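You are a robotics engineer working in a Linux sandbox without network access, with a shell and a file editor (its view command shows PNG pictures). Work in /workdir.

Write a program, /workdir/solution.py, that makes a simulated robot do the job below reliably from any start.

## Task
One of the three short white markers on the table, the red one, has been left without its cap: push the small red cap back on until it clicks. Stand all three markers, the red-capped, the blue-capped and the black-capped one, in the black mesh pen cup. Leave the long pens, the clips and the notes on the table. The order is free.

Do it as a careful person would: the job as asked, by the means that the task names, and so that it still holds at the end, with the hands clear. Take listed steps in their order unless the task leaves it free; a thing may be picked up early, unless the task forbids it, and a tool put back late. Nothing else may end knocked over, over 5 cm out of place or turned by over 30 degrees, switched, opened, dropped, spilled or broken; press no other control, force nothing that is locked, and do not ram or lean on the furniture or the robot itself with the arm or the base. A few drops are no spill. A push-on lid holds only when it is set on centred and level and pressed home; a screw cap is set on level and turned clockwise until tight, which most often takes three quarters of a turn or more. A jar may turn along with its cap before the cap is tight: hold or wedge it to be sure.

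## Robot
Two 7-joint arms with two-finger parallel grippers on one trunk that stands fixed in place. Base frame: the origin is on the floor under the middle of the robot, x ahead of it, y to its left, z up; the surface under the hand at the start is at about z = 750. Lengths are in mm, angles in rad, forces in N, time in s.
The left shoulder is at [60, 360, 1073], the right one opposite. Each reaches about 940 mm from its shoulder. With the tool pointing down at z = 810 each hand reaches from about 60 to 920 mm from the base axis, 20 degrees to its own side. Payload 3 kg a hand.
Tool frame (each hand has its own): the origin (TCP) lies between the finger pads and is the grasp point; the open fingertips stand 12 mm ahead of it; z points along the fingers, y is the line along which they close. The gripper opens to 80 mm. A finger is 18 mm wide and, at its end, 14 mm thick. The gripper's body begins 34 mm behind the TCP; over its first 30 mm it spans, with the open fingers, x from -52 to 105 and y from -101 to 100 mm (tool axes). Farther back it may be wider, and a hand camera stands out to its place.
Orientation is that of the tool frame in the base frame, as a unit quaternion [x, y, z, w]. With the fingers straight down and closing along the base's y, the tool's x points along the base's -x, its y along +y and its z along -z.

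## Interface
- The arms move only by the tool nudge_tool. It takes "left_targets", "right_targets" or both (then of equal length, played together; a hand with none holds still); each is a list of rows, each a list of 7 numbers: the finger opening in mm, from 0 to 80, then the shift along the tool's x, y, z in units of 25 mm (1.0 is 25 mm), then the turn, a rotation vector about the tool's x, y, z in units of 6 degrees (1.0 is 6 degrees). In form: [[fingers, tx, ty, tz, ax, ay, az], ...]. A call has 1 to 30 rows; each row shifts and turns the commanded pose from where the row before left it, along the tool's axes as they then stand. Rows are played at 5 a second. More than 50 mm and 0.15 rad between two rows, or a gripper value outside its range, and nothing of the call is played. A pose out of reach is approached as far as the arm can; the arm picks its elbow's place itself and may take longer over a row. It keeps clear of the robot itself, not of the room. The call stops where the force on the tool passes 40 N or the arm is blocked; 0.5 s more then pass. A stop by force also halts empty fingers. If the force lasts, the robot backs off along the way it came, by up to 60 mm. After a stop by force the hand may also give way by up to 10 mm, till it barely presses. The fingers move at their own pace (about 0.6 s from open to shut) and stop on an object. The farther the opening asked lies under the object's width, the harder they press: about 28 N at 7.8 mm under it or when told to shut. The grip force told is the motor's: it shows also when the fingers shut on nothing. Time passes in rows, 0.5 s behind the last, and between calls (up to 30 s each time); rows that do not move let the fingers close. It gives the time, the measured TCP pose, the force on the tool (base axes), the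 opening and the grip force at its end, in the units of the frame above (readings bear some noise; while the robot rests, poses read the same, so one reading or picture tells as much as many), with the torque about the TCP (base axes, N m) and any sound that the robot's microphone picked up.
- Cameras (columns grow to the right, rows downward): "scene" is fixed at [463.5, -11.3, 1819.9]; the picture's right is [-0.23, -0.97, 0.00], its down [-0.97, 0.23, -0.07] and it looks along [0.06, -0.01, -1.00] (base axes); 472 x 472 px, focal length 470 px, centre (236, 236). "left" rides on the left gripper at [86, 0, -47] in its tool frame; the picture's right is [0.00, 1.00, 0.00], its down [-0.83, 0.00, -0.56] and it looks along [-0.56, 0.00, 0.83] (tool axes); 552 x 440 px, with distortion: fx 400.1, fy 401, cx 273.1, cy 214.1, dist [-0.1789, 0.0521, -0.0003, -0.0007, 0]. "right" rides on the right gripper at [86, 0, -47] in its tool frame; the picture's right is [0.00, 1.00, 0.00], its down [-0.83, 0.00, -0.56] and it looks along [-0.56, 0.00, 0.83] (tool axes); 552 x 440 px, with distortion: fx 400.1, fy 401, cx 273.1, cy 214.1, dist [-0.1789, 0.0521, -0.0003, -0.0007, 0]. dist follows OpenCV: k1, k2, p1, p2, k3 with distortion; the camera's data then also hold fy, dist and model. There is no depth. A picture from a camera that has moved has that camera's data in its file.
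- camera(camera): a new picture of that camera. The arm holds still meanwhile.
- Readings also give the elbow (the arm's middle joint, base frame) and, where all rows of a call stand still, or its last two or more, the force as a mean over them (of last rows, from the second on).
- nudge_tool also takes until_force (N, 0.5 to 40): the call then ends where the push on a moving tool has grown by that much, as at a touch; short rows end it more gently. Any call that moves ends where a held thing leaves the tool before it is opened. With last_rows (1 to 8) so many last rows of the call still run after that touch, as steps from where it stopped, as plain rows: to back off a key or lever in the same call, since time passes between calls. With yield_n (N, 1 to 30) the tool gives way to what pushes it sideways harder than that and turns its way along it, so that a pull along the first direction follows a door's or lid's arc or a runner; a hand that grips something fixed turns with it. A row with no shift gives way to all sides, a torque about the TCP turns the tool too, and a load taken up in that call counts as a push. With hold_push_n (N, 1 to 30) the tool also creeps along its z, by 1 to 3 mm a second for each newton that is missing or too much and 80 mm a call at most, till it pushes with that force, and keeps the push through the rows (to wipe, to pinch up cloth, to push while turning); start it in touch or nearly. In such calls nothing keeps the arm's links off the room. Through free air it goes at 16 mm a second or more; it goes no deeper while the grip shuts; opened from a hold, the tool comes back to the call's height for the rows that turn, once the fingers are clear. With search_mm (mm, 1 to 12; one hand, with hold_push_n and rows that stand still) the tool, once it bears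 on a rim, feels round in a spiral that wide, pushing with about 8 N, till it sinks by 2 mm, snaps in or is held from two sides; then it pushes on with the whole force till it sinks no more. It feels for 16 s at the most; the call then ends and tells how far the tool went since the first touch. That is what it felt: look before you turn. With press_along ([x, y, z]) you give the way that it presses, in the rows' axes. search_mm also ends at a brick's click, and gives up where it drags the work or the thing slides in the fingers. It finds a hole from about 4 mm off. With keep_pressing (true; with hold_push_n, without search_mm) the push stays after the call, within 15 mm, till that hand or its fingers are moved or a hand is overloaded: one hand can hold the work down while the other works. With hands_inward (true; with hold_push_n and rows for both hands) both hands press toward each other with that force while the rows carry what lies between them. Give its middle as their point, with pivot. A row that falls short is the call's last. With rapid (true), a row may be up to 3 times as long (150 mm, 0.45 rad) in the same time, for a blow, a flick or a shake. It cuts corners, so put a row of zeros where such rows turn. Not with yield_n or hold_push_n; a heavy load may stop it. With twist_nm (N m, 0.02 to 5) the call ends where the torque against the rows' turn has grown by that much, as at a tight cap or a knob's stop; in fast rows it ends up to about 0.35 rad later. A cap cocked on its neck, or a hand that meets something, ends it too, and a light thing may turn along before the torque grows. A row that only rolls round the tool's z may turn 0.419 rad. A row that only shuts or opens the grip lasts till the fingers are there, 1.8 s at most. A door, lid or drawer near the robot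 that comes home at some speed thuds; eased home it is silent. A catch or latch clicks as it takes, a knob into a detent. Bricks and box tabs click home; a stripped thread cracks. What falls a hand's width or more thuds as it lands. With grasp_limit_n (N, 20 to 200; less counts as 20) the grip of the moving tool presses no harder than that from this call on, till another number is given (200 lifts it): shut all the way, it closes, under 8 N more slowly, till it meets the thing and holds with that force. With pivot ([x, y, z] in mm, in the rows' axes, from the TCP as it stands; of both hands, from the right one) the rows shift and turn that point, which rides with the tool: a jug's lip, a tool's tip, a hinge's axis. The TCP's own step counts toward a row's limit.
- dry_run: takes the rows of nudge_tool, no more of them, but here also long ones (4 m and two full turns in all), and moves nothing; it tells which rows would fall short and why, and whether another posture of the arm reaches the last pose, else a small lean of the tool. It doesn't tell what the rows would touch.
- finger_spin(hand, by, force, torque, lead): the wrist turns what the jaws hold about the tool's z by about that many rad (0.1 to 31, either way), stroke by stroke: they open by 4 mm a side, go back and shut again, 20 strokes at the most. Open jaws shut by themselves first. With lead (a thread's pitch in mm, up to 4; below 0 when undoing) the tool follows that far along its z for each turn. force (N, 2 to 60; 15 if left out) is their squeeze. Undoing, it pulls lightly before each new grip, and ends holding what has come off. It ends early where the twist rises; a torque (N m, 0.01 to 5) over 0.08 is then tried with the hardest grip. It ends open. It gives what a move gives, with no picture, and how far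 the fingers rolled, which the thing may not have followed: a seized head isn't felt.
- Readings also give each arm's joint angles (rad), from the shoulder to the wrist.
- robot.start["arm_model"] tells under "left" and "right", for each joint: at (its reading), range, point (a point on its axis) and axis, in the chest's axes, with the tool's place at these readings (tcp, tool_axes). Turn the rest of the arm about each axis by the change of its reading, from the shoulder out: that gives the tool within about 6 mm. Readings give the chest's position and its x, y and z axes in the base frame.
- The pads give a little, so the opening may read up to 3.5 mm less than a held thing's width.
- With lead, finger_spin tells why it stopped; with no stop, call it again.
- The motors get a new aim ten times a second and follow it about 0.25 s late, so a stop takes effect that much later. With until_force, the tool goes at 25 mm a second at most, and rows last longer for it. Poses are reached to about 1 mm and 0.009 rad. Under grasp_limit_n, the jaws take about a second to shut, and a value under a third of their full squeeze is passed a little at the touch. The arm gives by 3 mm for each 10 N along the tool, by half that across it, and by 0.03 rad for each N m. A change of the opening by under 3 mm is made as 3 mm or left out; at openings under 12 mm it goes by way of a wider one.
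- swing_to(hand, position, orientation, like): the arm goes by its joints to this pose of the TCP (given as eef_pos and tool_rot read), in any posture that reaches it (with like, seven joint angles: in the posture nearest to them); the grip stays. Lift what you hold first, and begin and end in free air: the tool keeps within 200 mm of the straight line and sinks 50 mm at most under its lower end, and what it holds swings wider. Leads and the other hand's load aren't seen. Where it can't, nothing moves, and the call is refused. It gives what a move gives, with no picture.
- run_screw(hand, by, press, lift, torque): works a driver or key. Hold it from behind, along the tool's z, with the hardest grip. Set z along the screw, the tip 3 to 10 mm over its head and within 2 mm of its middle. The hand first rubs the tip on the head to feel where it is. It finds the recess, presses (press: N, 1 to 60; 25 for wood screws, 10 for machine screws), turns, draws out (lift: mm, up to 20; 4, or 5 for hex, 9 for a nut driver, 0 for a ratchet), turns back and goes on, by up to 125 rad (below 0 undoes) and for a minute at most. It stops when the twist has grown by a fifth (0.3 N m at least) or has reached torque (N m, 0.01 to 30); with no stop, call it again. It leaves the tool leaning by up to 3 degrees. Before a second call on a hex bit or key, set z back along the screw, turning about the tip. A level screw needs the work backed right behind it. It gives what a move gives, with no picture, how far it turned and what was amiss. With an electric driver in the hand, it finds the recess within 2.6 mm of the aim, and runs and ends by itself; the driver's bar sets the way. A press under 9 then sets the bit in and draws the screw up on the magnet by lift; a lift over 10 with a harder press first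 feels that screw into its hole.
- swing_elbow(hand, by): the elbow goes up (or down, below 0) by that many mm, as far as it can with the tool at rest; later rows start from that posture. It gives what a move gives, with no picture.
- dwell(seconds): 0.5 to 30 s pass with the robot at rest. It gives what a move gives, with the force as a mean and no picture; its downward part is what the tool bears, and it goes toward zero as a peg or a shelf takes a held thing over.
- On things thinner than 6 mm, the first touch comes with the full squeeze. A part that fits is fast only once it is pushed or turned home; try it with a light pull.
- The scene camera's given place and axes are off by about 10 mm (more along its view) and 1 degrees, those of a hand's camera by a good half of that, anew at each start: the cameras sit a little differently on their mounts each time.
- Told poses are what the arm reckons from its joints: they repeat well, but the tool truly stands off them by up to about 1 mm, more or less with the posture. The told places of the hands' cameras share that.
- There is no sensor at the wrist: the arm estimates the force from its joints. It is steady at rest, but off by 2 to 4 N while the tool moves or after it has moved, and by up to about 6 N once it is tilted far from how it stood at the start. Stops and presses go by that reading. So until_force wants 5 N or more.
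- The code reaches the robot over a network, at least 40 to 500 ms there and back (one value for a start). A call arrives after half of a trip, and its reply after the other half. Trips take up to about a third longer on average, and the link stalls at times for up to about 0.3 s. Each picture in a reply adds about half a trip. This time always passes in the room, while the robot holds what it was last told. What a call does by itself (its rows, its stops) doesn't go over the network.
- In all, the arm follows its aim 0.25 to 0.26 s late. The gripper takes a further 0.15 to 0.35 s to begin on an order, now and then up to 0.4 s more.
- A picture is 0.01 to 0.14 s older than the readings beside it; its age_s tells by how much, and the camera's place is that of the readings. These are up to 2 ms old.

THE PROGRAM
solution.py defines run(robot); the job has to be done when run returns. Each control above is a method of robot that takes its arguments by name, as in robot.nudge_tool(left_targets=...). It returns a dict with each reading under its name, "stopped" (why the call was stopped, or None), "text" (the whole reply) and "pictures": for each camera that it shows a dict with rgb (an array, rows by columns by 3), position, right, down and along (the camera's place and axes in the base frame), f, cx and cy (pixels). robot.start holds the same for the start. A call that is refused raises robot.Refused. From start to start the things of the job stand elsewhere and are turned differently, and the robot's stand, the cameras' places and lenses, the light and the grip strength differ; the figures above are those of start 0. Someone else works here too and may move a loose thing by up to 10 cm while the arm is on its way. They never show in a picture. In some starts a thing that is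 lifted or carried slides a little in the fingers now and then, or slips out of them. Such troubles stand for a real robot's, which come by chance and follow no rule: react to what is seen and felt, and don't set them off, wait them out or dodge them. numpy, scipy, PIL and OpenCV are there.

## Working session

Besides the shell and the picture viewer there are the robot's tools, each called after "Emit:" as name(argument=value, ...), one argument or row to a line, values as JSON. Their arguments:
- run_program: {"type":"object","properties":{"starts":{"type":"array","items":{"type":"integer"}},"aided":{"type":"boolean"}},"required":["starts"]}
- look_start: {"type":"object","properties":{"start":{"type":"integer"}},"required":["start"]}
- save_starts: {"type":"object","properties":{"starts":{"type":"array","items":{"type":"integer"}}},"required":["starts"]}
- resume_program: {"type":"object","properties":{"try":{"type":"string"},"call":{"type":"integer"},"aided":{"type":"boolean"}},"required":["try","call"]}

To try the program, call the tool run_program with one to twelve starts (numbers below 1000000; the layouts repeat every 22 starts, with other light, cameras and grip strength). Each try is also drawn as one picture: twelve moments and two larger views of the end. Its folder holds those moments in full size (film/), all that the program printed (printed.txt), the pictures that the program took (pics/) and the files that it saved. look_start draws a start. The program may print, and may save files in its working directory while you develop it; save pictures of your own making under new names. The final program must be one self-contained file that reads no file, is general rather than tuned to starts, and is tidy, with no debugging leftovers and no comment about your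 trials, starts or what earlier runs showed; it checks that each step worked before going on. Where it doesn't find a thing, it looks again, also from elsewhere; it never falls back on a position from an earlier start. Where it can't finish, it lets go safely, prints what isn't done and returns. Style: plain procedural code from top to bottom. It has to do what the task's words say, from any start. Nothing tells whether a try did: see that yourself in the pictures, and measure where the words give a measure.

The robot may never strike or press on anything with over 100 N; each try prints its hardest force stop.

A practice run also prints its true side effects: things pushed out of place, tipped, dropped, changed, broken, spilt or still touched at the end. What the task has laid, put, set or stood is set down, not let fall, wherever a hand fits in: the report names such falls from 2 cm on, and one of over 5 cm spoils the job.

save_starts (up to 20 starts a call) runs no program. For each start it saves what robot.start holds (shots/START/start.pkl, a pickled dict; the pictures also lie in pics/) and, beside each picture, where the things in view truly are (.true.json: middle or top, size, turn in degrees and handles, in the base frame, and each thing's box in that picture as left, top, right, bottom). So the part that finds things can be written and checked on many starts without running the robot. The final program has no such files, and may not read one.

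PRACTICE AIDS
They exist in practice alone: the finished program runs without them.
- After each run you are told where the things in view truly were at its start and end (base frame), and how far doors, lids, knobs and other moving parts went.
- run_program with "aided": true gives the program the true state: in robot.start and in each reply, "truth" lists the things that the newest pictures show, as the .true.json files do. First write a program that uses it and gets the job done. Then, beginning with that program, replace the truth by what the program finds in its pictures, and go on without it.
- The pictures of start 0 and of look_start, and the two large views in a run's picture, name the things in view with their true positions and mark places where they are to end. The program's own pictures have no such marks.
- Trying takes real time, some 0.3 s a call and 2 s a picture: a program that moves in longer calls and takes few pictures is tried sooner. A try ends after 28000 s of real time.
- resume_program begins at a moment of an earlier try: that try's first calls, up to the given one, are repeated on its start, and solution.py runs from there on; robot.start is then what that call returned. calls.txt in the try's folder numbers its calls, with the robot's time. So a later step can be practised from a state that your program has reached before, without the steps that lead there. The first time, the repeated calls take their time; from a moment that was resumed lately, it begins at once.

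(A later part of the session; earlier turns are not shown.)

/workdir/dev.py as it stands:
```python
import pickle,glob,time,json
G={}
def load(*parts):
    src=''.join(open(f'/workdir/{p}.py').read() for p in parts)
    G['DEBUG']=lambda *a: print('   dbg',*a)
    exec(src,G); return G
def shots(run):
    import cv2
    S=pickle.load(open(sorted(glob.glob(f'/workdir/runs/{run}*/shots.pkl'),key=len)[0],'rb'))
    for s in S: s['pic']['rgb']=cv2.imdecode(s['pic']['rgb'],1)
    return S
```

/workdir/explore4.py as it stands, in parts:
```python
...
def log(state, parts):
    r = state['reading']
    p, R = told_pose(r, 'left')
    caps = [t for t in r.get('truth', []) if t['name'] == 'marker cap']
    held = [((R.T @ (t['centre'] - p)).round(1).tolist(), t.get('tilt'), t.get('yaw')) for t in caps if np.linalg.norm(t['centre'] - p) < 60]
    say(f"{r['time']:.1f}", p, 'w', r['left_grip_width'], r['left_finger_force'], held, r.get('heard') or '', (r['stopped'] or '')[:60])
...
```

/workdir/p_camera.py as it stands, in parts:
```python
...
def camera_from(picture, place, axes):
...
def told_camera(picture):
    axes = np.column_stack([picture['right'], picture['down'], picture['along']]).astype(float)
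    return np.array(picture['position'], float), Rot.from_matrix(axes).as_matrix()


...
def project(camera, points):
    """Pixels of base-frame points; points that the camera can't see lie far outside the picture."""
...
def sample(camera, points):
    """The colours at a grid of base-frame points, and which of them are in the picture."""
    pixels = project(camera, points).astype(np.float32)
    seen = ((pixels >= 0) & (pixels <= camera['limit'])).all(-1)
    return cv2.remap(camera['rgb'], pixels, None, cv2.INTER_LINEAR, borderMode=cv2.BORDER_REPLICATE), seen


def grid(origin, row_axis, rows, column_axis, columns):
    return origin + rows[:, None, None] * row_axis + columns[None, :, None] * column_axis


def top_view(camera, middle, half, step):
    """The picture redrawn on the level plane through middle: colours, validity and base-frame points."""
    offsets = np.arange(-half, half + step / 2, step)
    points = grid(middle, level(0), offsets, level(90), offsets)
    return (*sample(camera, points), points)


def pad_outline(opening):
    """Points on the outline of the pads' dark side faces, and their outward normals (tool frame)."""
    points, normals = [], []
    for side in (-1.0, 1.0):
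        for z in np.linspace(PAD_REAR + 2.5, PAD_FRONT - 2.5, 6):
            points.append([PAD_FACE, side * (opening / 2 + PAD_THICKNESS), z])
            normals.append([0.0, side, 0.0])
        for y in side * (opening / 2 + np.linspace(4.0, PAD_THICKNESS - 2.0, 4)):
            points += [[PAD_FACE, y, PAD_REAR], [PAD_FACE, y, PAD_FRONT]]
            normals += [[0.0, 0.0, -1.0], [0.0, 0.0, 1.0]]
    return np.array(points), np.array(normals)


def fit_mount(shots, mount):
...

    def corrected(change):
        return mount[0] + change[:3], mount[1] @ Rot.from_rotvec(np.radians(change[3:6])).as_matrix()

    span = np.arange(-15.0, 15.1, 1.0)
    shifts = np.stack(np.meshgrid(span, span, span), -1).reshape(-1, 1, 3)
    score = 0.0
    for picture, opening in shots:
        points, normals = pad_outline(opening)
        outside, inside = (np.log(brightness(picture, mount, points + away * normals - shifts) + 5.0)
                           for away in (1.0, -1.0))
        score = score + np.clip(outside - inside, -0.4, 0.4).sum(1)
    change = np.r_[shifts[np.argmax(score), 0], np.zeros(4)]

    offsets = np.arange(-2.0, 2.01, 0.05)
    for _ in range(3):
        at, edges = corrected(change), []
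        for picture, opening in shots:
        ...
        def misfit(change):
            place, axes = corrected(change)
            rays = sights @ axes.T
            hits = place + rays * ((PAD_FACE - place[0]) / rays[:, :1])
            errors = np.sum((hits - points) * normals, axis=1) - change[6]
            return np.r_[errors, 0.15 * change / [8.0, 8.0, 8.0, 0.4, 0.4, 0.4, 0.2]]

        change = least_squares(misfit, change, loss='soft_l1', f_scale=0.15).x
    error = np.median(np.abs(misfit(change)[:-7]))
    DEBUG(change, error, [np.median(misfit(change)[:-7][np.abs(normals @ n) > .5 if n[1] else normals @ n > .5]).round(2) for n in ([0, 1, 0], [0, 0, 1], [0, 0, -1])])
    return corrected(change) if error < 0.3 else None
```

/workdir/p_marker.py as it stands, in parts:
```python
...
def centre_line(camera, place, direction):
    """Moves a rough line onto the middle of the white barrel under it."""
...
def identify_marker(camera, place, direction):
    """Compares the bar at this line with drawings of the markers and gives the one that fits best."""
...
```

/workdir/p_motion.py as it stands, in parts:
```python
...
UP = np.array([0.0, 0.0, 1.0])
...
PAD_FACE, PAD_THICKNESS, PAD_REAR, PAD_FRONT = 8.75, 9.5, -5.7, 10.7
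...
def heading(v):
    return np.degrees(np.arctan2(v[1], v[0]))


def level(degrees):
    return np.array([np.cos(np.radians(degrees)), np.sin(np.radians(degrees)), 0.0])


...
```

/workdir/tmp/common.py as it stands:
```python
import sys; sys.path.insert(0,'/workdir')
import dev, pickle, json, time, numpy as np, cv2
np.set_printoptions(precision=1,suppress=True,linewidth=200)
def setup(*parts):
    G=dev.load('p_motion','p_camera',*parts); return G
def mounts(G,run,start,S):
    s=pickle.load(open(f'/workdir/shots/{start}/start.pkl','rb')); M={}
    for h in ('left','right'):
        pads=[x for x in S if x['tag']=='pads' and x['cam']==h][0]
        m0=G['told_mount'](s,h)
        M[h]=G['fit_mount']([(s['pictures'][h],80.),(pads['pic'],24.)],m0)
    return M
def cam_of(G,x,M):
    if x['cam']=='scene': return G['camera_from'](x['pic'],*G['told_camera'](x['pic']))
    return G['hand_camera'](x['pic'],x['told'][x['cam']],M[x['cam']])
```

View /workdir/tmp/m.png

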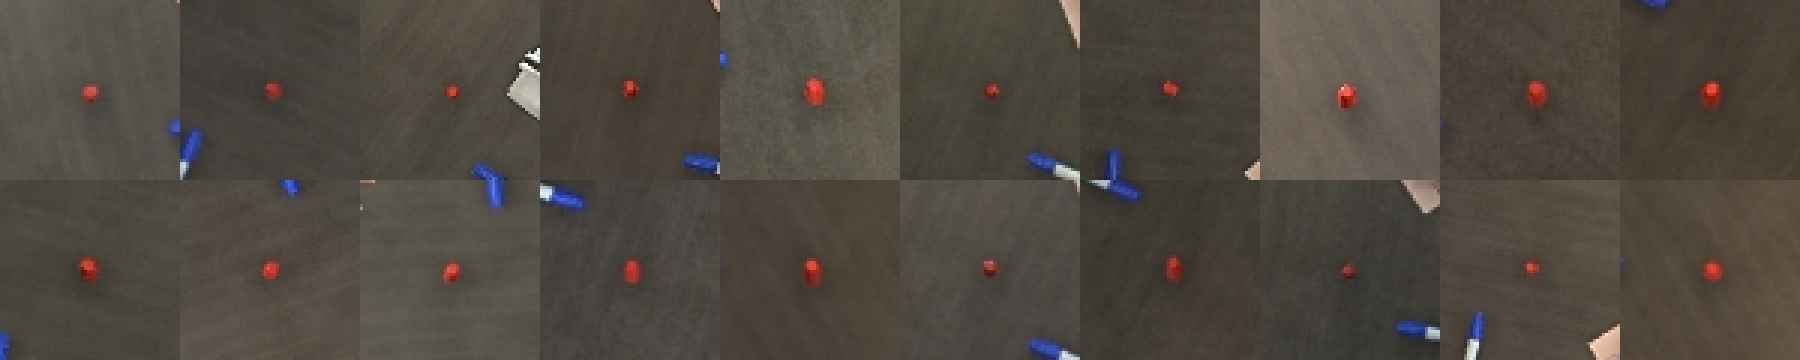

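```bash
cd /workdir; cat > p_cap.py <<'EOF'


# ---------------------------------------------------------------- finding the red cap and the cup

CUP_HEIGHT, CUP_RADIUS, CUP_FOOT_RADIUS = 97.0, 45.0, 41.0
COMPASS = np.array([level(degrees) for degrees in range(0, 360, 15)])


def redness(colours):
    return (colours[..., 0] - colours[..., 1:].max(-1)) / (colours[..., 0] + 20.0)


def red_spots(camera, middle, half, step):
    """Places of small deep red things on the table, the clearest first."""
    colours, seen, points = top_view(camera, np.r_[middle[:2], TABLE + 8.0], half, step)
    red = (redness(colours) * seen).astype(np.float32)
    spot = cv2.GaussianBlur(red, (0, 0), 3.5 / step) - 0.6 * cv2.GaussianBlur(red, (0, 0), 16.0 / step)
    spots = []
    while spot.max() > 0.2 and len(spots) < 4:
        peak = np.unravel_index(np.argmax(spot), spot.shape)
        spots.append(points[peak])
        DEBUG('spot', points[peak], spot[peak])
        spot[np.linalg.norm(points - points[peak], axis=-1) < 30.0] = 0.0
    return spots


def cap_outline(camera, spot):
    """How far the red patch at the spot reaches in each compass direction, or None if it is no cap."""
    step = 0.25
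    colours, seen, points = top_view(camera, spot, 45.0, step)
    red = cv2.GaussianBlur(redness(colours), (0, 0), 1.0)
    distance = np.linalg.norm(points - spot, axis=-1)
    core = np.percentile(red[distance < 4.0], 60)
    for threshold in (0.55 * core, 0.8 * core):
        mask = cv2.morphologyEx((red > threshold).astype(np.uint8), cv2.MORPH_OPEN, np.ones((7, 7), np.uint8))
        labels = cv2.connectedComponents(mask)[1]
        patch = (labels == np.bincount(labels[distance < 4.0]).argmax()) & (mask > 0)
        whole = seen[cv2.dilate(patch.astype(np.uint8), np.ones((7, 7), np.uint8)) > 0].all()
        if core > 0.5 and whole and 80.0 < patch.sum() * step ** 2 < 650.0:
            return camera['place'], spot[2], np.max(points[patch] @ COMPASS.T, axis=0)
    return None


def cap_rings(middle, mouth):
    """Points on the cap's edges, for the cap's middle and the direction in which its mouth opens."""
    rings = [np.c_[radius * COMPASS[:, :2], np.full(len(COMPASS), along)]
             for along, radius in ((CAP_LENGTH / 2, CAP_RADIUS), (-6.0, CAP_RADIUS), (-CAP_LENGTH / 2, 3.7))]
    axes = np.diag([1.0, mouth[2], mouth[2]]) if mouth[2] else np.c_[UP, np.cross(mouth, UP), mouth]
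    return middle + np.vstack(rings) @ axes.T


def fit_cap(outlines, mouths):
    """The cap's pose that best explains its outlines, tried from each of the given directions of its mouth."""
    def pose(mouth, guess):
        height = CAP_LENGTH / 2 if mouth[2] else CAP_RADIUS
        return np.r_[guess[:2], TABLE + height], mouth if mouth[2] else level(heading(mouth) + guess[2])

    def misfit(guess, mouth):
        rings, errors = cap_rings(*pose(mouth, guess)), [0.002 * guess[2:3], 2.0 * guess[3:]]
        for eye, height, reach in outlines:
            shadow = eye + (rings - eye) * (height - eye[2]) / (rings[:, 2:] - eye[2])
            error = np.max(shadow @ COMPASS.T, axis=0) + guess[3] - reach
            offset = COMPASS @ (2.0 * COMPASS.T @ error / len(COMPASS))
            errors.append(error - 0.7 * offset)
        return np.concatenate(errors)

    first = np.r_[2.0 * COMPASS[:, :2].T @ outlines[0][2] / len(COMPASS), 0.0, 0.0]
    fits = [(least_squares(misfit, first, args=(mouth,), diff_step=1e-5, x_scale=[1, 1, 5, 1]), mouth) for mouth in mouths]
    DEBUG('fits', [(f'{heading(pose(m, f.x)[1]):.0f}/{m[2]:.0f}', round(float(np.sqrt(np.mean(f.fun ** 2))), 2), round(f.x[3], 1)) for f, m in fits])
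    best, mouth = min(fits, key=lambda fit: fit[0].cost)
    middle, mouth = pose(mouth, best.x)
    return {'middle': middle, 'mouth': mouth, 'error': np.sqrt(np.mean(best.fun ** 2))}


def cup_contrast(camera, places, margin):
    """For each place: how much darker than its surroundings the outline of a cup standing there is."""
    toward = np.r_[camera['place'][:2], TABLE] - places[:, None]
    flare = (CUP_RADIUS - CUP_FOOT_RADIUS) / CUP_HEIGHT * (camera['place'][2] - TABLE)
    wall_shows = (np.sum(toward * COMPASS, axis=-1) > CUP_FOOT_RADIUS + flare)[..., None]
    radius = np.where(wall_shows, CUP_FOOT_RADIUS, CUP_RADIUS)
    middle = places[:, None] + np.where(wall_shows, 0.0, CUP_HEIGHT) * UP
    (inside, seen_inside), (outside, seen_outside) = (sample(camera, middle + (radius + away) * COMPASS)
                                                      for away in (-margin, margin))
    contrast = np.log((outside.mean(-1) + 5.0) / (inside.mean(-1) + 5.0))
    return np.mean(np.clip(contrast, -0.5, 0.5) * (seen_inside & seen_outside), axis=1)


def find_cup(camera, middle, half):
    """The middle of the cup's foot and the contrast of its outline."""
    place = np.r_[middle[:2], TABLE]
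    finest = max(2.0, 1.5 * np.linalg.norm(place - camera['place']) / camera['f'][0])
    for reach, step, margin in ((half, 5.0, 7.0), (8.0, 1.0, finest)):
        blurred = dict(camera, rgb=cv2.GaussianBlur(camera['rgb'], (0, 0), 0.4 * margin * camera['f'][0]
                                                    / np.linalg.norm(place - camera['place'])))
        offsets = np.arange(-reach, reach + step / 2, step)
        places = grid(place, level(0), offsets, level(90), offsets).reshape(-1, 3)
        contrast = cup_contrast(blurred, places, margin)
        place = places[np.argmax(contrast)]
        if step == 5.0:
            DEBUG('cup', contrast.max().round(2), contrast[np.linalg.norm(places - place, axis=1) > 60].max().round(2))
    return place, contrast.max()
EOF
cd tmp; cat > t_cap.py <<'EOF'
from common import *
G=setup('p_marker','p_cap'); D=[]; G['DEBUG']=lambda *a:D.append(a); globals().update(G)
MOUTHS=[-UP,UP]+list(COMPASS[::4])
for st in (1,7,11,14):
    S=dev.shots(f'007_start{st}'); M=mounts(G,None,st,S); prev=[]
    for i,x in enumerate(S):
        D.clear()
        if x['tag'] in('hover cap','low cap','lying cap'):
            t=x['true']['cap']; c=np.array(t['centre'],float); cam=cam_of(G,x,M); t0=time.time()
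            sp=red_spots(cam,c,130,1.0); o=cap_outline(cam,sp[0])
            print(st,i,x['tag'],[(d[1][:2]-c[:2],round(float(d[2]),2)) for d in D], t['yaw'],t['tilt'])
            if o is None: print('   NONE'); continue
            D.clear(); f=fit_cap([o],MOUTHS); print('    one ',f['middle']-c,f['mouth'],f'{time.time()-t0:.1f}s',[(a,b) for a,b,_ in D[0][1]])
            if prev and prev[-1][0]==x['tag']:
                D.clear(); f=fit_cap([prev[-1][1],o],MOUTHS); print('    two ',f['middle']-c,f['mouth'],[(a,b) for a,b,_ in D[0][1]], D[0][1][0][2])
            prev.append((x['tag'],o))
EOF
python t_cap.py; cat > t_cup.py <<'EOF'
from common import *
G=setup('p_marker','p_cap'); D=[]; G['DEBUG']=lambda *a:D.append(a); globals().update(G)
for st in (1,7,11,14):
    S=dev.shots(f'007_start{st}'); M=mounts(G,None,st,S)
    for i,x in enumerate(S):
        D.clear()
        if x['tag'].split()[0] in('survey','overview','overcup','placed'):
            c=np.array(x['true']['pen cup']['centre'],float); cam=cam_of(G,x,M); t0=time.time()
            p,s=find_cup(cam,np.array([700.,50]),400) if x['cam']=='scene' else find_cup(cam,c+[20,30,0],140)
            print(st,i,x['tag'],(p-c)[:2],round(s,2),D,f'{time.time()-t0:.1f}s')
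for k in range(20):
    D.clear()
    s=pickle.load(open(f'/workdir/shots/{k}/start.pkl','rb'))
    tr=json.load(open(f'/workdir/shots/{k}/pics/000_scene.true.json'))
    T=[t for t in tr if t['name']=='pen cup']
    p=s['pictures']['scene']; cam=camera_from(p,*told_camera(p))
    p,sc=find_cup(cam,np.array([700.,50]),400)
    print(k,(p-T[0]['centre'])[:2] if T else ('hidden',p),round(sc,2),D[0][1:])
EOF
python t_cup.py
```

```text
1 7 hover cap [(array([4., 1.]), 0.49)] -90.0 0
    one  [1.  0.5 0. ] [-0. -0. -1.] 0.1s [('-180/-1', 0.31), ('0/1', 0.44), ('21/0', 0.92), ('21/0', 0.92), ('134/0', 4.43), ('-159/0', 0.89), ('-159/0', 0.89), ('21/0', 0.92)]
1 8 hover cap [(array([ 4., -2.]), 0.5), (array([ 56., -83.]), 0.21), (array([  51., -113.]), 0.21)] -90.0 0
    one  [0.9 0.7 0. ] [-0. -0. -1.] 0.1s [('-180/-1', 0.27), ('0/1', 0.36), ('-38/0', 1.22), ('72/0', 4.2), ('142/0', 1.2), ('142/0', 1.2), ('-109/0', 4.21), ('-38/0', 1.22)]
    two  [1.  0.5 0. ] [-0. -0. -1.] [('-180/-1', 0.28), ('0/1', 0.47), ('6/0', 2.72), ('61/0', 4.02), ('148/0', 3.06), ('-174/0', 2.72), ('-119/0', 4.02), ('-32/0', 3.06)] -0.4
1 9 low cap [(array([ 3., -1.]), 0.47)] -90.0 0
    one  [0.1 1.4 0. ] [-0. -0. -1.] 0.1s [('-180/-1', 0.32), ('0/1', 0.65), ('-39/0', 0.4), ('141/0', 0.52), ('141/0', 0.51), ('141/0', 0.51), ('-39/0', 0.4), ('-39/0', 0.4)]
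7 7 hover cap [(array([ 2., -1.]), 0.52)] -90.0 0
    one  [-0.5 -1.3  0. ] [-0. -0. -1.] 0.1s [('-180/-1', 0.37), ('0/1', 0.43), ('13/0', 1.19), ('19/0', 1.13), ('134/0', 4.18), ('-166/0', 1.17), ('-161/0', 1.09), ('13/0', 1.19)]
7 8 hover cap [(array([ 2., -2.]), 0.51)] -90.0 0
    one  [-0.4 -0.2  0. ] [-0. -0. -1.] 0.1s [('-180/-1', 0.19), ('0/1', 0.39), ('-42/0', 1.4), ('74/0', 3.99), ('133/0', 1.38), ('138/0', 1.35), ('-106/0', 4.0), ('-47/0', 1.43)]
    two  [-0.5 -0.7  0. ] [-0. -0. -1.] [('-180/-1', 0.31), ('0/1', 0.55), ('5/0', 2.76), ('64/0', 3.94), ('133/0', 3.19), ('-175/0', 2.77), ('-116/0', 3.93), ('-47/0', 3.21)] -0.4
7 9 low cap [(array([ 4., -4.]), 0.48)] -90.0 0
    one  [-0.2  0.1  0. ] [-0. -0. -1.] 0.1s [('-180/-1', 0.28), ('0/1', 0.64), ('-44/0', 0.4), ('136/0', 0.54), ('136/0', 0.54), ('136/0', 0.54), ('-44/0', 0.4), ('-44/0', 0.4)]
11 7 hover cap [(array([1., 0.]), 0.49)] -90.0 0
    one  [-0.6 -0.3  0. ] [-0. -0. -1.] 0.1s [('-180/-1', 0.3), ('0/1', 0.45), ('21/0', 1.14), ('21/0', 1.14), ('132/0', 4.25), ('-158/0', 1.09), ('-158/0', 1.09), ('-48/0', 4.26)]
11 8 hover cap [(array([ 3., -2.]), 0.5), (array([ 56., -84.]), 0.23)] -90.0 0
    one  [-0.4  0.3  0. ] [-0. -0. -1.] 0.1s [('-180/-1', 0.22), ('0/1', 0.36), ('-39/0', 1.41), ('72/0', 4.05), ('134/0', 1.52), ('141/0', 1.38), ('-108/0', 4.06), ('-39/0', 1.41)]
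    two  [-0.5 -0.1  0. ] [-0. -0. -1.] [('-180/-1', 0.27), ('0/1', 0.51), ('6/0', 2.72), ('62/0', 3.86), ('133/0', 3.27), ('-174/0', 2.73), ('-117/0', 3.85), ('-47/0', 3.28)] -0.4
11 9 low cap [(array([ 4., -3.]), 0.48)] -90.0 0
    one  [ 4.7 -3.6 -7.5] [ 0.8 -0.6  0. ] 0.1s [('-180/-1', 0.28), ('0/1', 0.6), ('-39/0', 0.23), ('141/0', 0.38), ('141/0', 0.37), ('141/0', 0.37), ('-39/0', 0.23), ('-39/0', 0.23)]
11 14 lying cap [(array([-4.,  2.]), 0.48), (array([  62., -113.]), 0.2)] -148.0 90
    one  [ 0.  -0.9  0.5] [-0.5  0.8  0. ] 0.1s [('-180/-1', 4.44), ('0/1', 4.3), ('-59/0', 0.83), ('122/0', 0.43), ('122/0', 0.43), ('122/0', 0.43), ('-60/0', 0.84), ('-59/0', 0.83)]
11 15 lying cap [(array([-6.,  7.]), 0.47)] -148.0 90
    one  [-0.5 -0.5  0.5] [-0.5  0.8  0. ] 0.1s [('-180/-1', 1.57), ('0/1', 1.67), ('-57/0', 0.69), ('123/0', 0.29), ('123/0', 0.29), ('123/0', 0.29), ('-57/0', 0.69), ('-57/0', 0.69)]
    two  [-0.2 -0.7  0.5] [-0.5  0.8  0. ] [('-180/-1', 3.46), ('0/1', 3.46), ('-58/0', 0.78), ('123/0', 0.39), ('123/0', 0.39), ('123/0', 0.39), ('-60/0', 0.82), ('-58/0', 0.78)] 0.6
11 16 lying cap [(array([-2.,  3.]), 0.47), (array([  93., -111.]), 0.21)] -148.0 90
    one  [-0.4 -0.8  0.5] [-0.6  0.8  0. ] 0.1s [('-180/-1', 4.23), ('0/1', 4.09), ('-56/0', 0.83), ('124/0', 0.37), ('124/0', 0.37), ('124/0', 0.37), ('-56/0', 0.83), ('-56/0', 0.83)]
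    two  [-0.4 -0.6  0.5] [-0.5  0.8  0. ] [('-180/-1', 3.47), ('0/1', 3.54), ('-57/0', 0.79), ('123/0', 0.36), ('123/0', 0.36), ('123/0', 0.36), ('-57/0', 0.79), ('-57/0', 0.79)] 0.8
14 7 hover cap [(array([-1., -1.]), 0.47)] -90.0 0
    one  [-3.4 -1.8  0. ] [-0. -0. -1.] 0.1s [('-180/-1', 0.24), ('0/1', 0.37), ('21/0', 1.22), ('21/0', 1.22), ('133/0', 4.17), ('-159/0', 1.19), ('-159/0', 1.19), ('-47/0', 4.19)]
14 8 hover cap [(array([0., 0.]), 0.49), (array([ 51., -80.]), 0.26)] -90.0 0
    one  [-2.2  1.8  0. ] [-0. -0. -1.] 0.1s [('-180/-1', 0.17), ('0/1', 0.31), ('-39/0', 1.52), ('72/0', 3.96), ('134/0', 1.63), ('141/0', 1.51), ('-108/0', 3.96), ('-46/0', 1.64)]
    two  [-2.8 -0.   0. ] [-0. -0. -1.] [('-180/-1', 0.47), ('0/1', 0.75), ('6/0', 2.63), ('63/0', 3.79), ('133/0', 3.2), ('-174/0', 2.63), ('-117/0', 3.79), ('-47/0', 3.21)] -0.3
14 9 low cap [(array([ 2., -2.]), 0.47)] -90.0 0
    one  [-2.   1.6  0. ] [-0. -0. -1.] 0.1s [('-180/-1', 0.24), ('0/1', 0.6), ('-40/0', 0.29), ('140/0', 0.36), ('140/0', 0.36), ('140/0', 0.36), ('-40/0', 0.29), ('-40/0', 0.29)]
14 14 lying cap [(array([-4., -2.]), 0.49)] -142.0 90
    one  [-2.8 -1.   0.5] [ 0.6 -0.8  0. ] 0.1s [('-180/-1', 4.04), ('0/1', 3.94), ('-52/0', 0.37), ('129/0', 0.73), ('129/0', 0.73), ('129/0', 0.73), ('-52/0', 0.37), ('-52/0', 0.37)]
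14 15 lying cap [(array([-5.,  4.]), 0.47)] -142.0 90
    one  [-2.7  2.2  0.5] [ 0.6 -0.8  0. ] 0.1s [('-180/-1', 1.29), ('0/1', 1.32), ('-52/0', 0.21), ('128/0', 0.57), ('128/0', 0.57), ('128/0', 0.57), ('-52/0', 0.21), ('-52/0', 0.21)]
    two  [-2.8  0.6  0.5] [ 0.6 -0.8  0. ] [('-180/-1', 3.19), ('0/1', 3.21), ('-52/0', 0.44), ('129/0', 0.73), ('129/0', 0.73), ('129/0', 0.73), ('-52/0', 0.44), ('-52/0', 0.44)] 1.2
14 16 lying cap [(array([4., 4.]), 0.49)] -142.0 90
    one  [2.4 3.8 0.5] [ 0.6 -0.8  0. ] 0.1s [('-180/-1', 4.28), ('0/1', 4.16), ('-51/0', 0.26), ('128/0', 0.77), ('128/0', 0.77), ('128/0', 0.77), ('-51/0', 0.26), ('-51/0', 0.26)]
    two  [-0.2  3.   0.5] [ 0.6 -0.8  0. ] [('-180/-1', 3.58), ('0/1', 3.68), ('-51/0', 0.59), ('128/0', 0.86), ('128/0', 0.86), ('128/0', 0.86), ('-51/0', 0.59), ('-51/0', 0.59)] 1.1
1 0 survey [28. -9.] 0.49 [('cup', np.float32(0.5), np.float32(0.22))] 0.2s
1 3 overview [-1. -3.] 0.44 [('cup', np.float32(0.47), np.float32(0.2))] 0.0s
1 18 overcup 0 [-2.  1.] 0.44 [('cup', np.float32(0.47), np.float32(0.18))] 0.0s
1 20 placed 0 [-2.  2.] 0.44 [('cup', np.float32(0.48), np.float32(0.2))] 0.0s
1 28 overcup 1 [-2.  2.] 0.4 [('cup', np.float32(0.45), np.float32(0.22))] 0.0s
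1 30 placed 1 [-2.  2.] 0.45 [('cup', np.float32(0.5), np.float32(0.2))] 0.0s
7 0 survey [13.  0.] 0.49 [('cup', np.float32(0.49), np.float32(0.2))] 0.2s
7 3 overview [-7. -3.] 0.22 [('cup', np.float32(0.26), np.float32(0.2))] 0.0s
7 18 overcup 0 [-3.  0.] 0.36 [('cup', np.float32(0.39), np.float32(0.13))] 0.0s
7 20 placed 0 [-2.  0.] 0.36 [('cup', np.float32(0.39), np.float32(0.12))] 0.0s
7 28 overcup 1 [-2. -1.] 0.31 [('cup', np.float32(0.35), np.float32(0.13))] 0.0s
7 30 placed 1 [-2. -2.] 0.37 [('cup', np.float32(0.39), np.float32(0.14))] 0.0s
11 0 survey [-15.  -6.] 0.5 [('cup', np.float32(0.5), np.float32(0.21))] 0.2s
11 3 overview [-4. -3.] 0.25 [('cup', np.float32(0.25), np.float32(0.1))] 0.0s
11 24 overcup 1 [-4. -1.] 0.31 [('cup', np.float32(0.33), np.float32(0.15))] 0.0s
11 26 placed 1 [-4.  0.] 0.3 [('cup', np.float32(0.33), np.float32(0.14))] 0.0s
14 0 survey [8. 2.] 0.45 [('cup', np.float32(0.5), np.float32(0.22))] 0.1s
14 3 overview [-24.   4.] 0.29 [('cup', np.float32(0.42), np.float32(0.31))] 0.0s
14 24 overcup 1 [-4.  1.] 0.34 [('cup', np.float32(0.33), np.float32(0.22))] 0.0s
14 26 placed 1 [-6.  3.] 0.38 [('cup', np.float32(0.38), np.float32(0.23))] 0.0sTraceback (most recent call last):
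  File "/workdir/tmp/t_cup.py", line 15, in <module>
    T=[t for t in tr if t['name']=='pen cup']
                        ~^^^^^^^^
TypeError: string indices must be integers, not 'str'
```

```bash
cd /workdir/tmp; cat > t_cal.py <<'EOF'
from common import *
import re
MOUTHS=None
src=open('/workdir/p_camera.py').read()
for name,edit in (('base',[]),('tight',[('0.4, 0.4, 0.4, 0.2]]','0.08, 0.08, 0.3, 0.2]]')]),
    ('mid',[('0.4, 0.4, 0.4, 0.2]]','0.15, 0.15, 0.3, 0.2]]')]),
    ('norear',[('0.4, 0.4, 0.4, 0.2]]','0.15, 0.15, 0.3, 0.2]]'),("- change[6]\n","- change[6]\n            errors = errors * (normals[:, 2] > -0.5)\n")]),
    ('norear4',[("- change[6]\n","- change[6]\n            errors = errors * (normals[:, 2] > -0.5)\n")])):
    s=src
    for a,b in edit: assert a in s; s=s.replace(a,b)
    open('/workdir/tmp/pc.py','w').write(s)
    G=dev.load('p_motion','tmp/pc','p_marker','p_cap'); D=[]; G['DEBUG']=lambda *a:D.append(a); globals().update(G)
    print('==',name)
    for st in (1,7,11,14):
        S=dev.shots(f'007_start{st}'); D.clear(); M=mounts(G,None,st,S); ch=[d[0] for d in D]; E={}
        for i,x in enumerate(S):
            w=x['tag'].split(); cam=cam_of(G,x,M) if x['cam']!='scene' else None
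            if w[0] in('hover','low') and w[-1]=='marker':
                t=x['true'][w[1]+' marker']; c=np.array(t['centre'],float); d=level(t['yaw']+90)
                cam['limit'][1]=439
                f=identify_marker(cam,*centre_line(cam,c,d)); e=f['rear']+45.5*f['direction']-c
                E.setdefault('R'+w[0],[]).append([e@d,e@np.cross(UP,d)])
            if x['tag'] in('hover cap','low cap','lying cap'):
                c=np.array(x['true']['cap']['centre'],float); o=cap_outline(cam,red_spots(cam,c,40,1.0)[0])
                f=fit_cap([o],[-UP] if w[0]!='lying' else list(COMPASS[::6])); e=x['told']['left'][1].T@(f['middle']-c)
                E.setdefault('L'+w[0].replace('lying','hover'),[]).append(e[:2])
        print(st,'  '.join(f'{k} {np.mean(v,0)}' for k,v in E.items()),ch[0],ch[1])
EOF
python t_cal.py
```

```text
== base
1 Rhover [-1.1 -0.4]  Rlow [-1.6 -0.1]  Lhover [-0.7  0.6]  Llow [0.9 1.1] [ 6.1  0.3 -0.9  0.  -0.4 -0.6 -0.6] [-1.7 -1.4  2.   0.2 -0.4 -0.3 -0.4]
7 Rhover [0.7 0.1]  Rlow [-1.5 -0. ]  Lhover [ 0.6 -0.7]  Llow [0.2 0. ] [-5.8  5.9  9.2 -0.1 -0.   0.3 -0.4] [ 5.7  2.5 -9.9  1.3  0.1  0.4 -0.4]
11 Rhover [-1.3  0.7]  Rlow [-1.6  0.6]  Lhover [ 0.1 -0.3]  Llow [1.1 0.2] [-3.   0.3  2.5  0.1  0.3  0.2 -0.4] [-3.1  0.   7.1 -0.   0.8 -0.4 -0.4]
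14 Rhover [-0.7 -0.3]  Rlow [-2.5 -0.3]  Lhover [ 3.5 -0.2]  Llow [ 2.6 -0. ] [-7.3  0.9  1.5  0.9  0.4 -0.  -0.2] [-0.3  0.9  6.4  1.1  0.   0.1 -0.4]
== tight
1 Rhover [-1.6 -0.8]  Rlow [-1.8 -0.2]  Lhover [-0.7  1. ]  Llow [0.9 1.1] [ 6.2 -0.3 -0.8  0.  -0.1 -0.6 -0.5] [-1.6 -1.9  2.3  0.  -0.2 -0.4 -0.4]
7 Rhover [-2.4  0.1]  Rlow [-2.7  0. ]  Lhover [ 0.8 -0.6]  Llow [0.3 0. ] [-5.8  5.8  9.1 -0.  -0.   0.2 -0.4] [ 7.   2.7 -7.9  0.   0.   0.4 -0.5]
11 Rhover [-1.2  1.2]  Rlow [-1.5  0.7]  Lhover [-0.1 -0.6]  Llow [1.  0.2] [-3.   0.7  2.6 -0.   0.1  0.2 -0.5] [-3.2  0.5  7.  -0.   0.5 -0.3 -0.4]
14 Rhover [-3.3 -0.1]  Rlow [-3.6 -0.2]  Lhover [ 1.6 -0.7]  Llow [ 2. -0.] [-6.7  1.6  2.7  0.   0.1  0.1 -0.2] [ 0.5  1.   8.   0.   0.   0.1 -0.4]
== mid
1 Rhover [-1.5 -0.5]  Rlow [-1.8 -0.1]  Lhover [-0.7  0.8]  Llow [0.9 1.1] [ 6.1  0.  -0.8  0.  -0.3 -0.6 -0.6] [-1.6 -1.6  2.2  0.  -0.3 -0.4 -0.4]
7 Rhover [-2.3  0.1]  Rlow [-2.7  0. ]  Lhover [ 0.8 -0.7]  Llow [0.3 0. ] [-5.8  5.8  9.1 -0.  -0.   0.3 -0.4] [ 6.8  2.6 -8.   0.1  0.   0.4 -0.5]
11 Rhover [-1.2  0.9]  Rlow [-1.5  0.6]  Lhover [-0.  -0.4]  Llow [1.  0.2] [-3.   0.5  2.6  0.   0.2  0.2 -0.4] [-3.2  0.3  7.  -0.   0.7 -0.4 -0.4]
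14 Rhover [-3.2 -0.1]  Rlow [-3.5 -0.2]  Lhover [ 1.8 -0.5]  Llow [ 2. -0.] [-6.7  1.3  2.6  0.1  0.2  0.  -0.2] [ 0.5  1.   7.8  0.1  0.   0.1 -0.4]
== norear
1 Rhover [-1.4 -0.5]  Rlow [-1.6 -0.1]  Lhover [-0.6  0.8]  Llow [0.9 1.1] [ 6.2  0.  -0.9  0.  -0.3 -0.6 -0.5] [-1.4 -1.6  2.2  0.  -0.3 -0.3 -0.3]
7 Rhover [-2.   0.1]  Rlow [-2.2  0. ]  Lhover [ 0.8 -0.7]  Llow [0.3 0. ] [-5.7  5.9  9.1 -0.  -0.   0.3 -0.4] [ 7.6  2.6 -8.   0.   0.   0.4 -0.1]
11 Rhover [-1.1  0.9]  Rlow [-1.5  0.6]  Lhover [ 0.1 -0.4]  Llow [1.2 0.2] [-2.9  0.4  2.6  0.   0.2  0.2 -0.4] [-3.1  0.3  7.  -0.   0.7 -0.4 -0.3]
14 Rhover [-2.8 -0.3]  Rlow [-3.1 -0.3]  Lhover [ 2.2 -0.3]  Llow [ 2.6 -0. ] [-6.   1.   2.6 -0.   0.4 -0.   0.2] [ 1.2  0.9  7.9  0.   0.1  0.1 -0. ]
== norear4
1 Rhover [-1.2 -0.4]  Rlow [-1.6 -0.1]  Lhover [-0.5  0.6]  Llow [1.  1.1] [ 6.1  0.3 -1.   0.1 -0.4 -0.6 -0.5] [-1.4 -1.4  2.2  0.1 -0.4 -0.3 -0.2]
7 Rhover [-1.9  0.1]  Rlow [-2.2 -0. ]  Lhover [ 0.8 -0.7]  Llow [0.2 0. ] [-5.8  5.8  9.1  0.  -0.   0.2 -0.4] [ 7.6  2.6 -8.   0.   0.1  0.4 -0.1]
11 Rhover [-1.2  0.6]  Rlow [-1.5  0.6]  Lhover [ 0.2 -0.3]  Llow [1.3 0.2] [-2.9  0.2  2.6  0.1  0.3  0.1 -0.4] [-3.1 -0.   7.  -0.   0.8 -0.4 -0.3]
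14 Rhover [-2.7 -0.4]  Rlow [-3.  -0.3]  Lhover [ 2.2 -0.3]  Llow [ 2.5 -0. ] [-6.1  0.9  2.6 -0.   0.4 -0.1  0.1] [ 1.2  0.7  7.9  0.   0.2  0.  -0. ]
```

```bash
cd /workdir; python - <<'EOF'
s=open('p_camera.py').read()
s=s.replace("""            points, normals = pad_outline(opening)
            profiles""","""            points, normals = pad_outline(opening, ends=(PAD_FRONT,))
            profiles""")
s=s.replace("def pad_outline(opening):","def pad_outline(opening, ends=(PAD_REAR, PAD_FRONT)):")
s=s.replace("""            points += [[PAD_FACE, y, PAD_REAR], [PAD_FACE, y, PAD_FRONT]]
            normals += [[0.0, 0.0, -1.0], [0.0, 0.0, 1.0]]
""","""            points += [[PAD_FACE, y, z] for z in ends]
            normals += [[0.0, 0.0, np.sign(z)] for z in ends]
""")
a=s.index("    DEBUG(change"); b=s.index("    return corrected(change) if")
s=s[:a]+"    DEBUG('mount', change, error)\n"+s[b:]
open('p_camera.py','w').write(s)
EOF
cd tmp; cat > t_cup2.py <<'EOF'
from common import *
G=setup('p_marker','p_cap'); D=[]; G['DEBUG']=lambda *a:D.append(a); globals().update(G)
data=[]
for st in (1,7,11,14):
    S=dev.shots(f'007_start{st}'); M=mounts(G,None,st,S)
    for i,x in enumerate(S):
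        if x['tag'].split()[0] in('overview','overcup','placed'):
            data.append((st,x['tag'],np.array(x['true']['pen cup']['centre'],float),cam_of(G,x,M)))
for R,r,H in ((45,41,97),(45,39,97),(45,37,97),(44,38,97),(45,39,95),(44,39,95),(45,43,97)):
    G.update(CUP_RADIUS=R,CUP_FOOT_RADIUS=r,CUP_HEIGHT=H)
    E=[];Sc=[]
    for st,tag,c,cam in data:
        p,s=find_cup(cam,c,60); E.append((p-c)[:2]); Sc.append(s)
    print(R,r,H,np.median(E,0),np.abs(E).max(0),round(np.mean(Sc),3))
G.update(CUP_RADIUS=45,CUP_FOOT_RADIUS=39,CUP_HEIGHT=97)
ims=[]
for st,tag,c,cam in data:
    if tag in('overcup 1','overview'):
        im=np.ascontiguousarray(cam['rgb'].astype(np.uint8)[...,::-1]); p,s=find_cup(cam,c,60)
        for q,col in ((np.r_[c[:2],750],(0,255,0)),(p,(0,0,255))):
          for z,r in ((0,39),(97,45)):
            for u,v in project(cam,q+z*UP+r*COMPASS): cv2.circle(im,(int(round(u)),int(round(v))),1,col,-1)
        ims.append(im)
cv2.imwrite('m.png',np.vstack([np.hstack(ims[i::2]) for i in (0,1)]))
for k in range(20):
    D.clear()
    s=pickle.load(open(f'/workdir/shots/{k}/start.pkl','rb'))
    tr=json.load(open(f'/workdir/shots/{k}/pics/000_scene.true.json')); tr=tr if isinstance(tr,list) else tr['things']
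    T=[t for t in tr if t['name']=='pen cup']
    p=s['pictures']['scene']; cam=camera_from(p,*told_camera(p))
    p,sc=find_cup(cam,np.array([700.,50]),400)
    print(k,(p-T[0]['centre'])[:2] if T else ('hidden',p),round(sc,2),round(D[0][2],2),end=' | ')
EOF
python t_cup2.py
```

```text
45 41 97 [-3.  0.] [9. 4.] 0.361
45 39 97 [-3.  0.] [12.  4.] 0.342
45 37 97 [-3.5  1. ] [13.  4.] 0.308
44 38 97 [-2.  1.] [12.  4.] 0.314
45 39 95 [-1.  1.] [10.  5.] 0.311
44 39 95 [1. 0.] [9. 4.] 0.306
45 43 97 [-1.5  0. ] [7. 4.] 0.355
0 [-6.  8.] 0.49 0.32 | 1 [ 28. -10.] 0.47 0.27 | 2 [-6.  9.] 0.49 0.29 | 3 [ 2. -3.] 0.44 0.3 | 4 [-4.  6.] 0.43 0.25 | 5 [  6. -16.] 0.5 0.32 | 6 [19. -2.] 0.49 0.28 | 7 [13.  0.] 0.44 0.21 | 8 [-11.  -4.] 0.46 0.3 | 9 [ 22. -28.] 0.39 0.25 | 10 [ 9. -7.] 0.46 0.3 | 11 [-17.  -6.] 0.49 0.26 | 12 [-3. -7.] 0.4 0.25 | 13 [-7. -3.] 0.49 0.21 | 14 [9. 0.] 0.42 0.23 | 15 [ 8. 32.] 0.46 0.3 | 16 [-7. 16.] 0.49 0.27 | 17 [-4. 11.] 0.49 0.28 | 18 [13. -9.] 0.5 0.25 | 19 [-21.   6.] 0.44 0.29 | 
```

View /workdir/tmp/m.png

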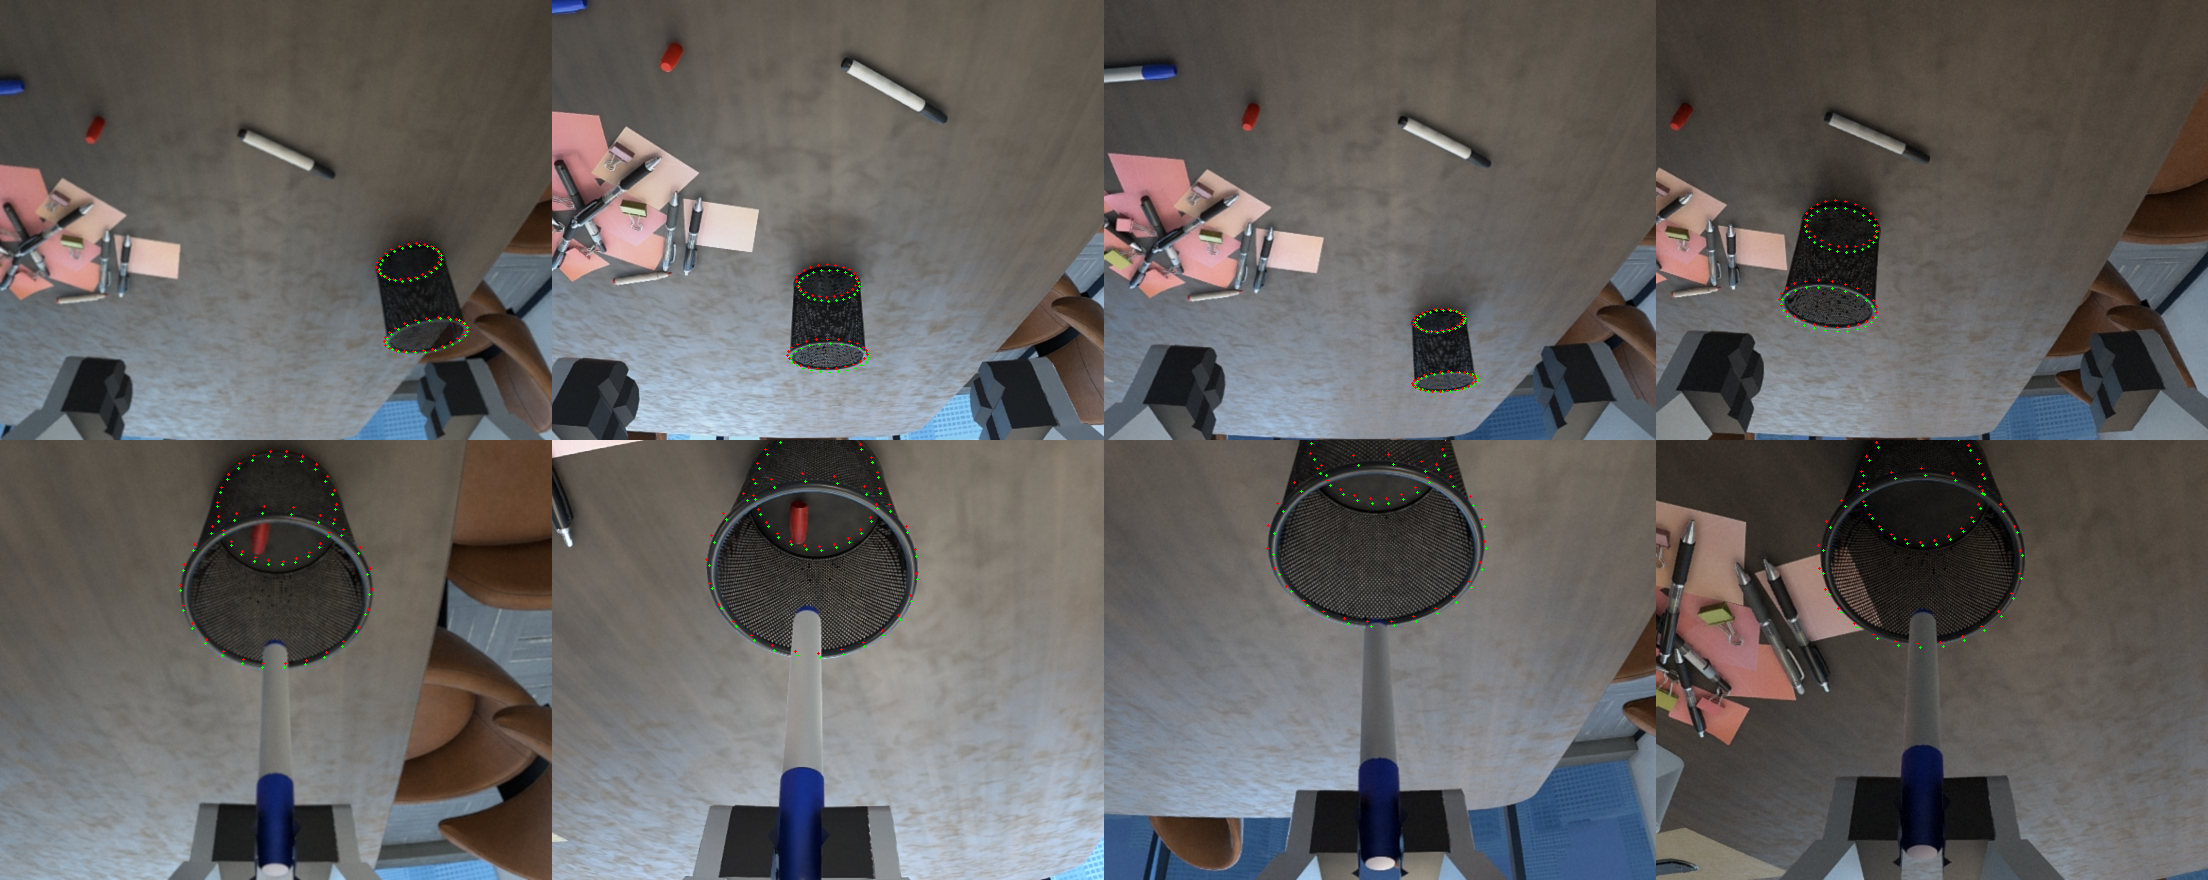

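```bash
cd /workdir; sed -i 's/CUP_HEIGHT, CUP_RADIUS, CUP_FOOT_RADIUS = 97.0, 45.0, 41.0/CUP_HEIGHT, CUP_RADIUS, CUP_FOOT_RADIUS = 96.0, 45.0, 42.5/' p_cap.py
cat kin.py; python - <<'EOF'
import pickle,json,numpy as np
s=pickle.load(open('/workdir/shots/0/start.pkl','rb'))
print(s['arm_model']['right'])
for k in range(20):
    tr=json.load(open(f'/workdir/shots/{k}/pics/000_scene.true.json')); tr=tr if isinstance(tr,list) else tr['things']
    T={t['name']:t for t in tr}
    print(k,[ (T[n]['centre'][:2],T[n]['yaw']) for n in ('red marker','black marker')],T['pen cup']['centre'][:2])
EOF
grep -l "dry_run" -r runs/*/calls.txt; grep -h "dry_run" explore*.py | head
```

```text
import numpy as np, pickle
from scipy.spatial.transform import Rotation as Rot
S=pickle.load(open('shots/0/start.pkl','rb'))
AM=S['arm_model']; CH=np.array([0,0,1073.])
def fk(h,q):
    m=AM[h]; R=np.eye(3); t=np.zeros(3); P=[];A=[]
    for i in range(7):
        p=np.array(m['point'][i]); a=np.array(m['axis'][i]); a=a/np.linalg.norm(a)
        P.append(R@p+t+CH); A.append(R@a)
        Ri=Rot.from_rotvec(a*(q[i]-m['at'][i])).as_matrix()
        t=t+R@(p-Ri@p); R=R@Ri
    return R@np.array(m['tcp'])+t+CH, R@np.array(m['tool_axes']).T, np.array(P), np.array(A)
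def ik(h,p,R,q0=None,it=150):
    m=AM[h]; lo,hi=np.array(m['range']).T; q=np.array(m['at'] if q0 is None else q0,float); qr=np.array([0,0.2,0,1.8,0,1.2,-0.7])
    for k in range(it):
        x,Rx,P,A=fk(h,q)
        e=np.r_[(p-x)/300,Rot.from_matrix(R@Rx.T).as_rotvec()]
        J=np.vstack([np.cross(A,x-P).T/300,A.T])
        n=np.linalg.norm(e); e=e*min(1,0.2/max(n,1e-9))
        Ji=J.T@np.linalg.inv(J@J.T+1e-4*np.eye(6))
        g=-(q-(lo+hi)/2)/((hi-lo)/2); g=g**3
        q=np.clip(q+Ji@e+0.1*(np.eye(7)-Ji@J)@g*(k<it-10),lo,hi)
    return q,n,np.minimum(q-lo,hi-q)
{'at': [0.1309, 0.07941, 0.085, 1.89159, -0.00785, 1.17042, 0.21974], 'range': [[-2.86234, 2.86234], [-1.72788, 1.72788], [-2.86234, 2.86234], [0.10472, 3.03687], [-2.86234, 2.86234], [-0.57596, 3.12414], [-3.64774, 2.07694]], 'point': [[60.0, -360.0, 0.0], [60.0, -360.0, 0.0], [84.8, -356.7, 315.0], [165.2, -339.1, 308.5], [542.0, -256.1, 235.0], [542.0, -256.1, 235.0], [627.9, -237.0, 128.0]], 'axis': [[0.0, 0.0, 1.0], [-0.1305, 0.9914, 0.0], [0.0786, 0.0104, 0.9969], [-0.2139, 0.9768, 0.0067], [0.8992, 0.1996, -0.3893], [-0.2169, 0.9762, -0.0004], [0.0007, -0.0003, -1.0]], 'slides': [False, False, False, False, False, False, False], 'tcp': [628.0, -237.0, 28.0], 'tool_axes': [[-1.0, 0.001, -0.0007], [0.001, 1.0, -0.0003], [0.0007, -0.0003, -1.0]]}
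0 [([809.0, -156.0], 15.0), ([543.0, 129.0], -30.0)] [752.0, 140.0]
1 [([809.0, -156.0], 15.0), ([543.0, 129.0], -30.0)] [723.0, 290.0]
2 [([759.0, -156.0], 15.0), ([493.0, 129.0], -30.0)] [748.0, 170.0]
3 [([759.0, -205.0], 15.0), ([493.0, 79.0], -30.0)] [681.0, 186.0]
4 [([759.0, -156.0], 15.0), ([493.0, 129.0], -30.0)] [775.0, 173.0]
5 [([809.0, -156.0], 15.0), ([543.0, 129.0], -30.0)] [825.0, 201.0]
6 [([809.0, -156.0], 15.0), ([543.0, 129.0], -30.0)] [693.0, 261.0]
7 [([759.0, -105.0], 15.0), ([493.0, 179.0], -30.0)] [781.0, 132.0]
8 [([809.0, -206.0], 15.0), ([543.0, 79.0], -30.0)] [704.0, 47.0]
9 [([809.0, -156.0], 15.0), ([543.0, 129.0], -30.0)] [675.0, 159.0]
10 [([809.0, -205.0], 15.0), ([543.0, 79.0], -30.0)] [722.0, 129.0]
11 [([809.0, -106.0], 15.0), ([543.0, 179.0], -30.0)] [902.0, 219.0]
12 [([759.0, -156.0], 15.0), ([493.0, 129.0], -30.0)] [649.0, 291.0]
13 [([809.0, -106.0], 15.0), ([543.0, 179.0], -30.0)] [732.0, 302.0]
14 [([809.0, -205.0], 15.0), ([543.0, 79.0], -30.0)] [672.0, 29.0]
15 [([809.0, -156.0], 15.0), ([543.0, 129.0], -30.0)] [703.0, 211.0]
16 [([809.0, -156.0], 15.0), ([543.0, 129.0], -30.0)] [617.0, 338.0]
17 [([759.0, -106.0], 15.0), ([493.0, 179.0], -30.0)] [856.0, 64.0]
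18 [([809.0, -156.0], 15.0), ([543.0, 129.0], -30.0)] [908.0, 255.0]
19 [([809.0, -156.0], 15.0), ([543.0, 129.0], -30.0)] [755.0, 113.0]
```

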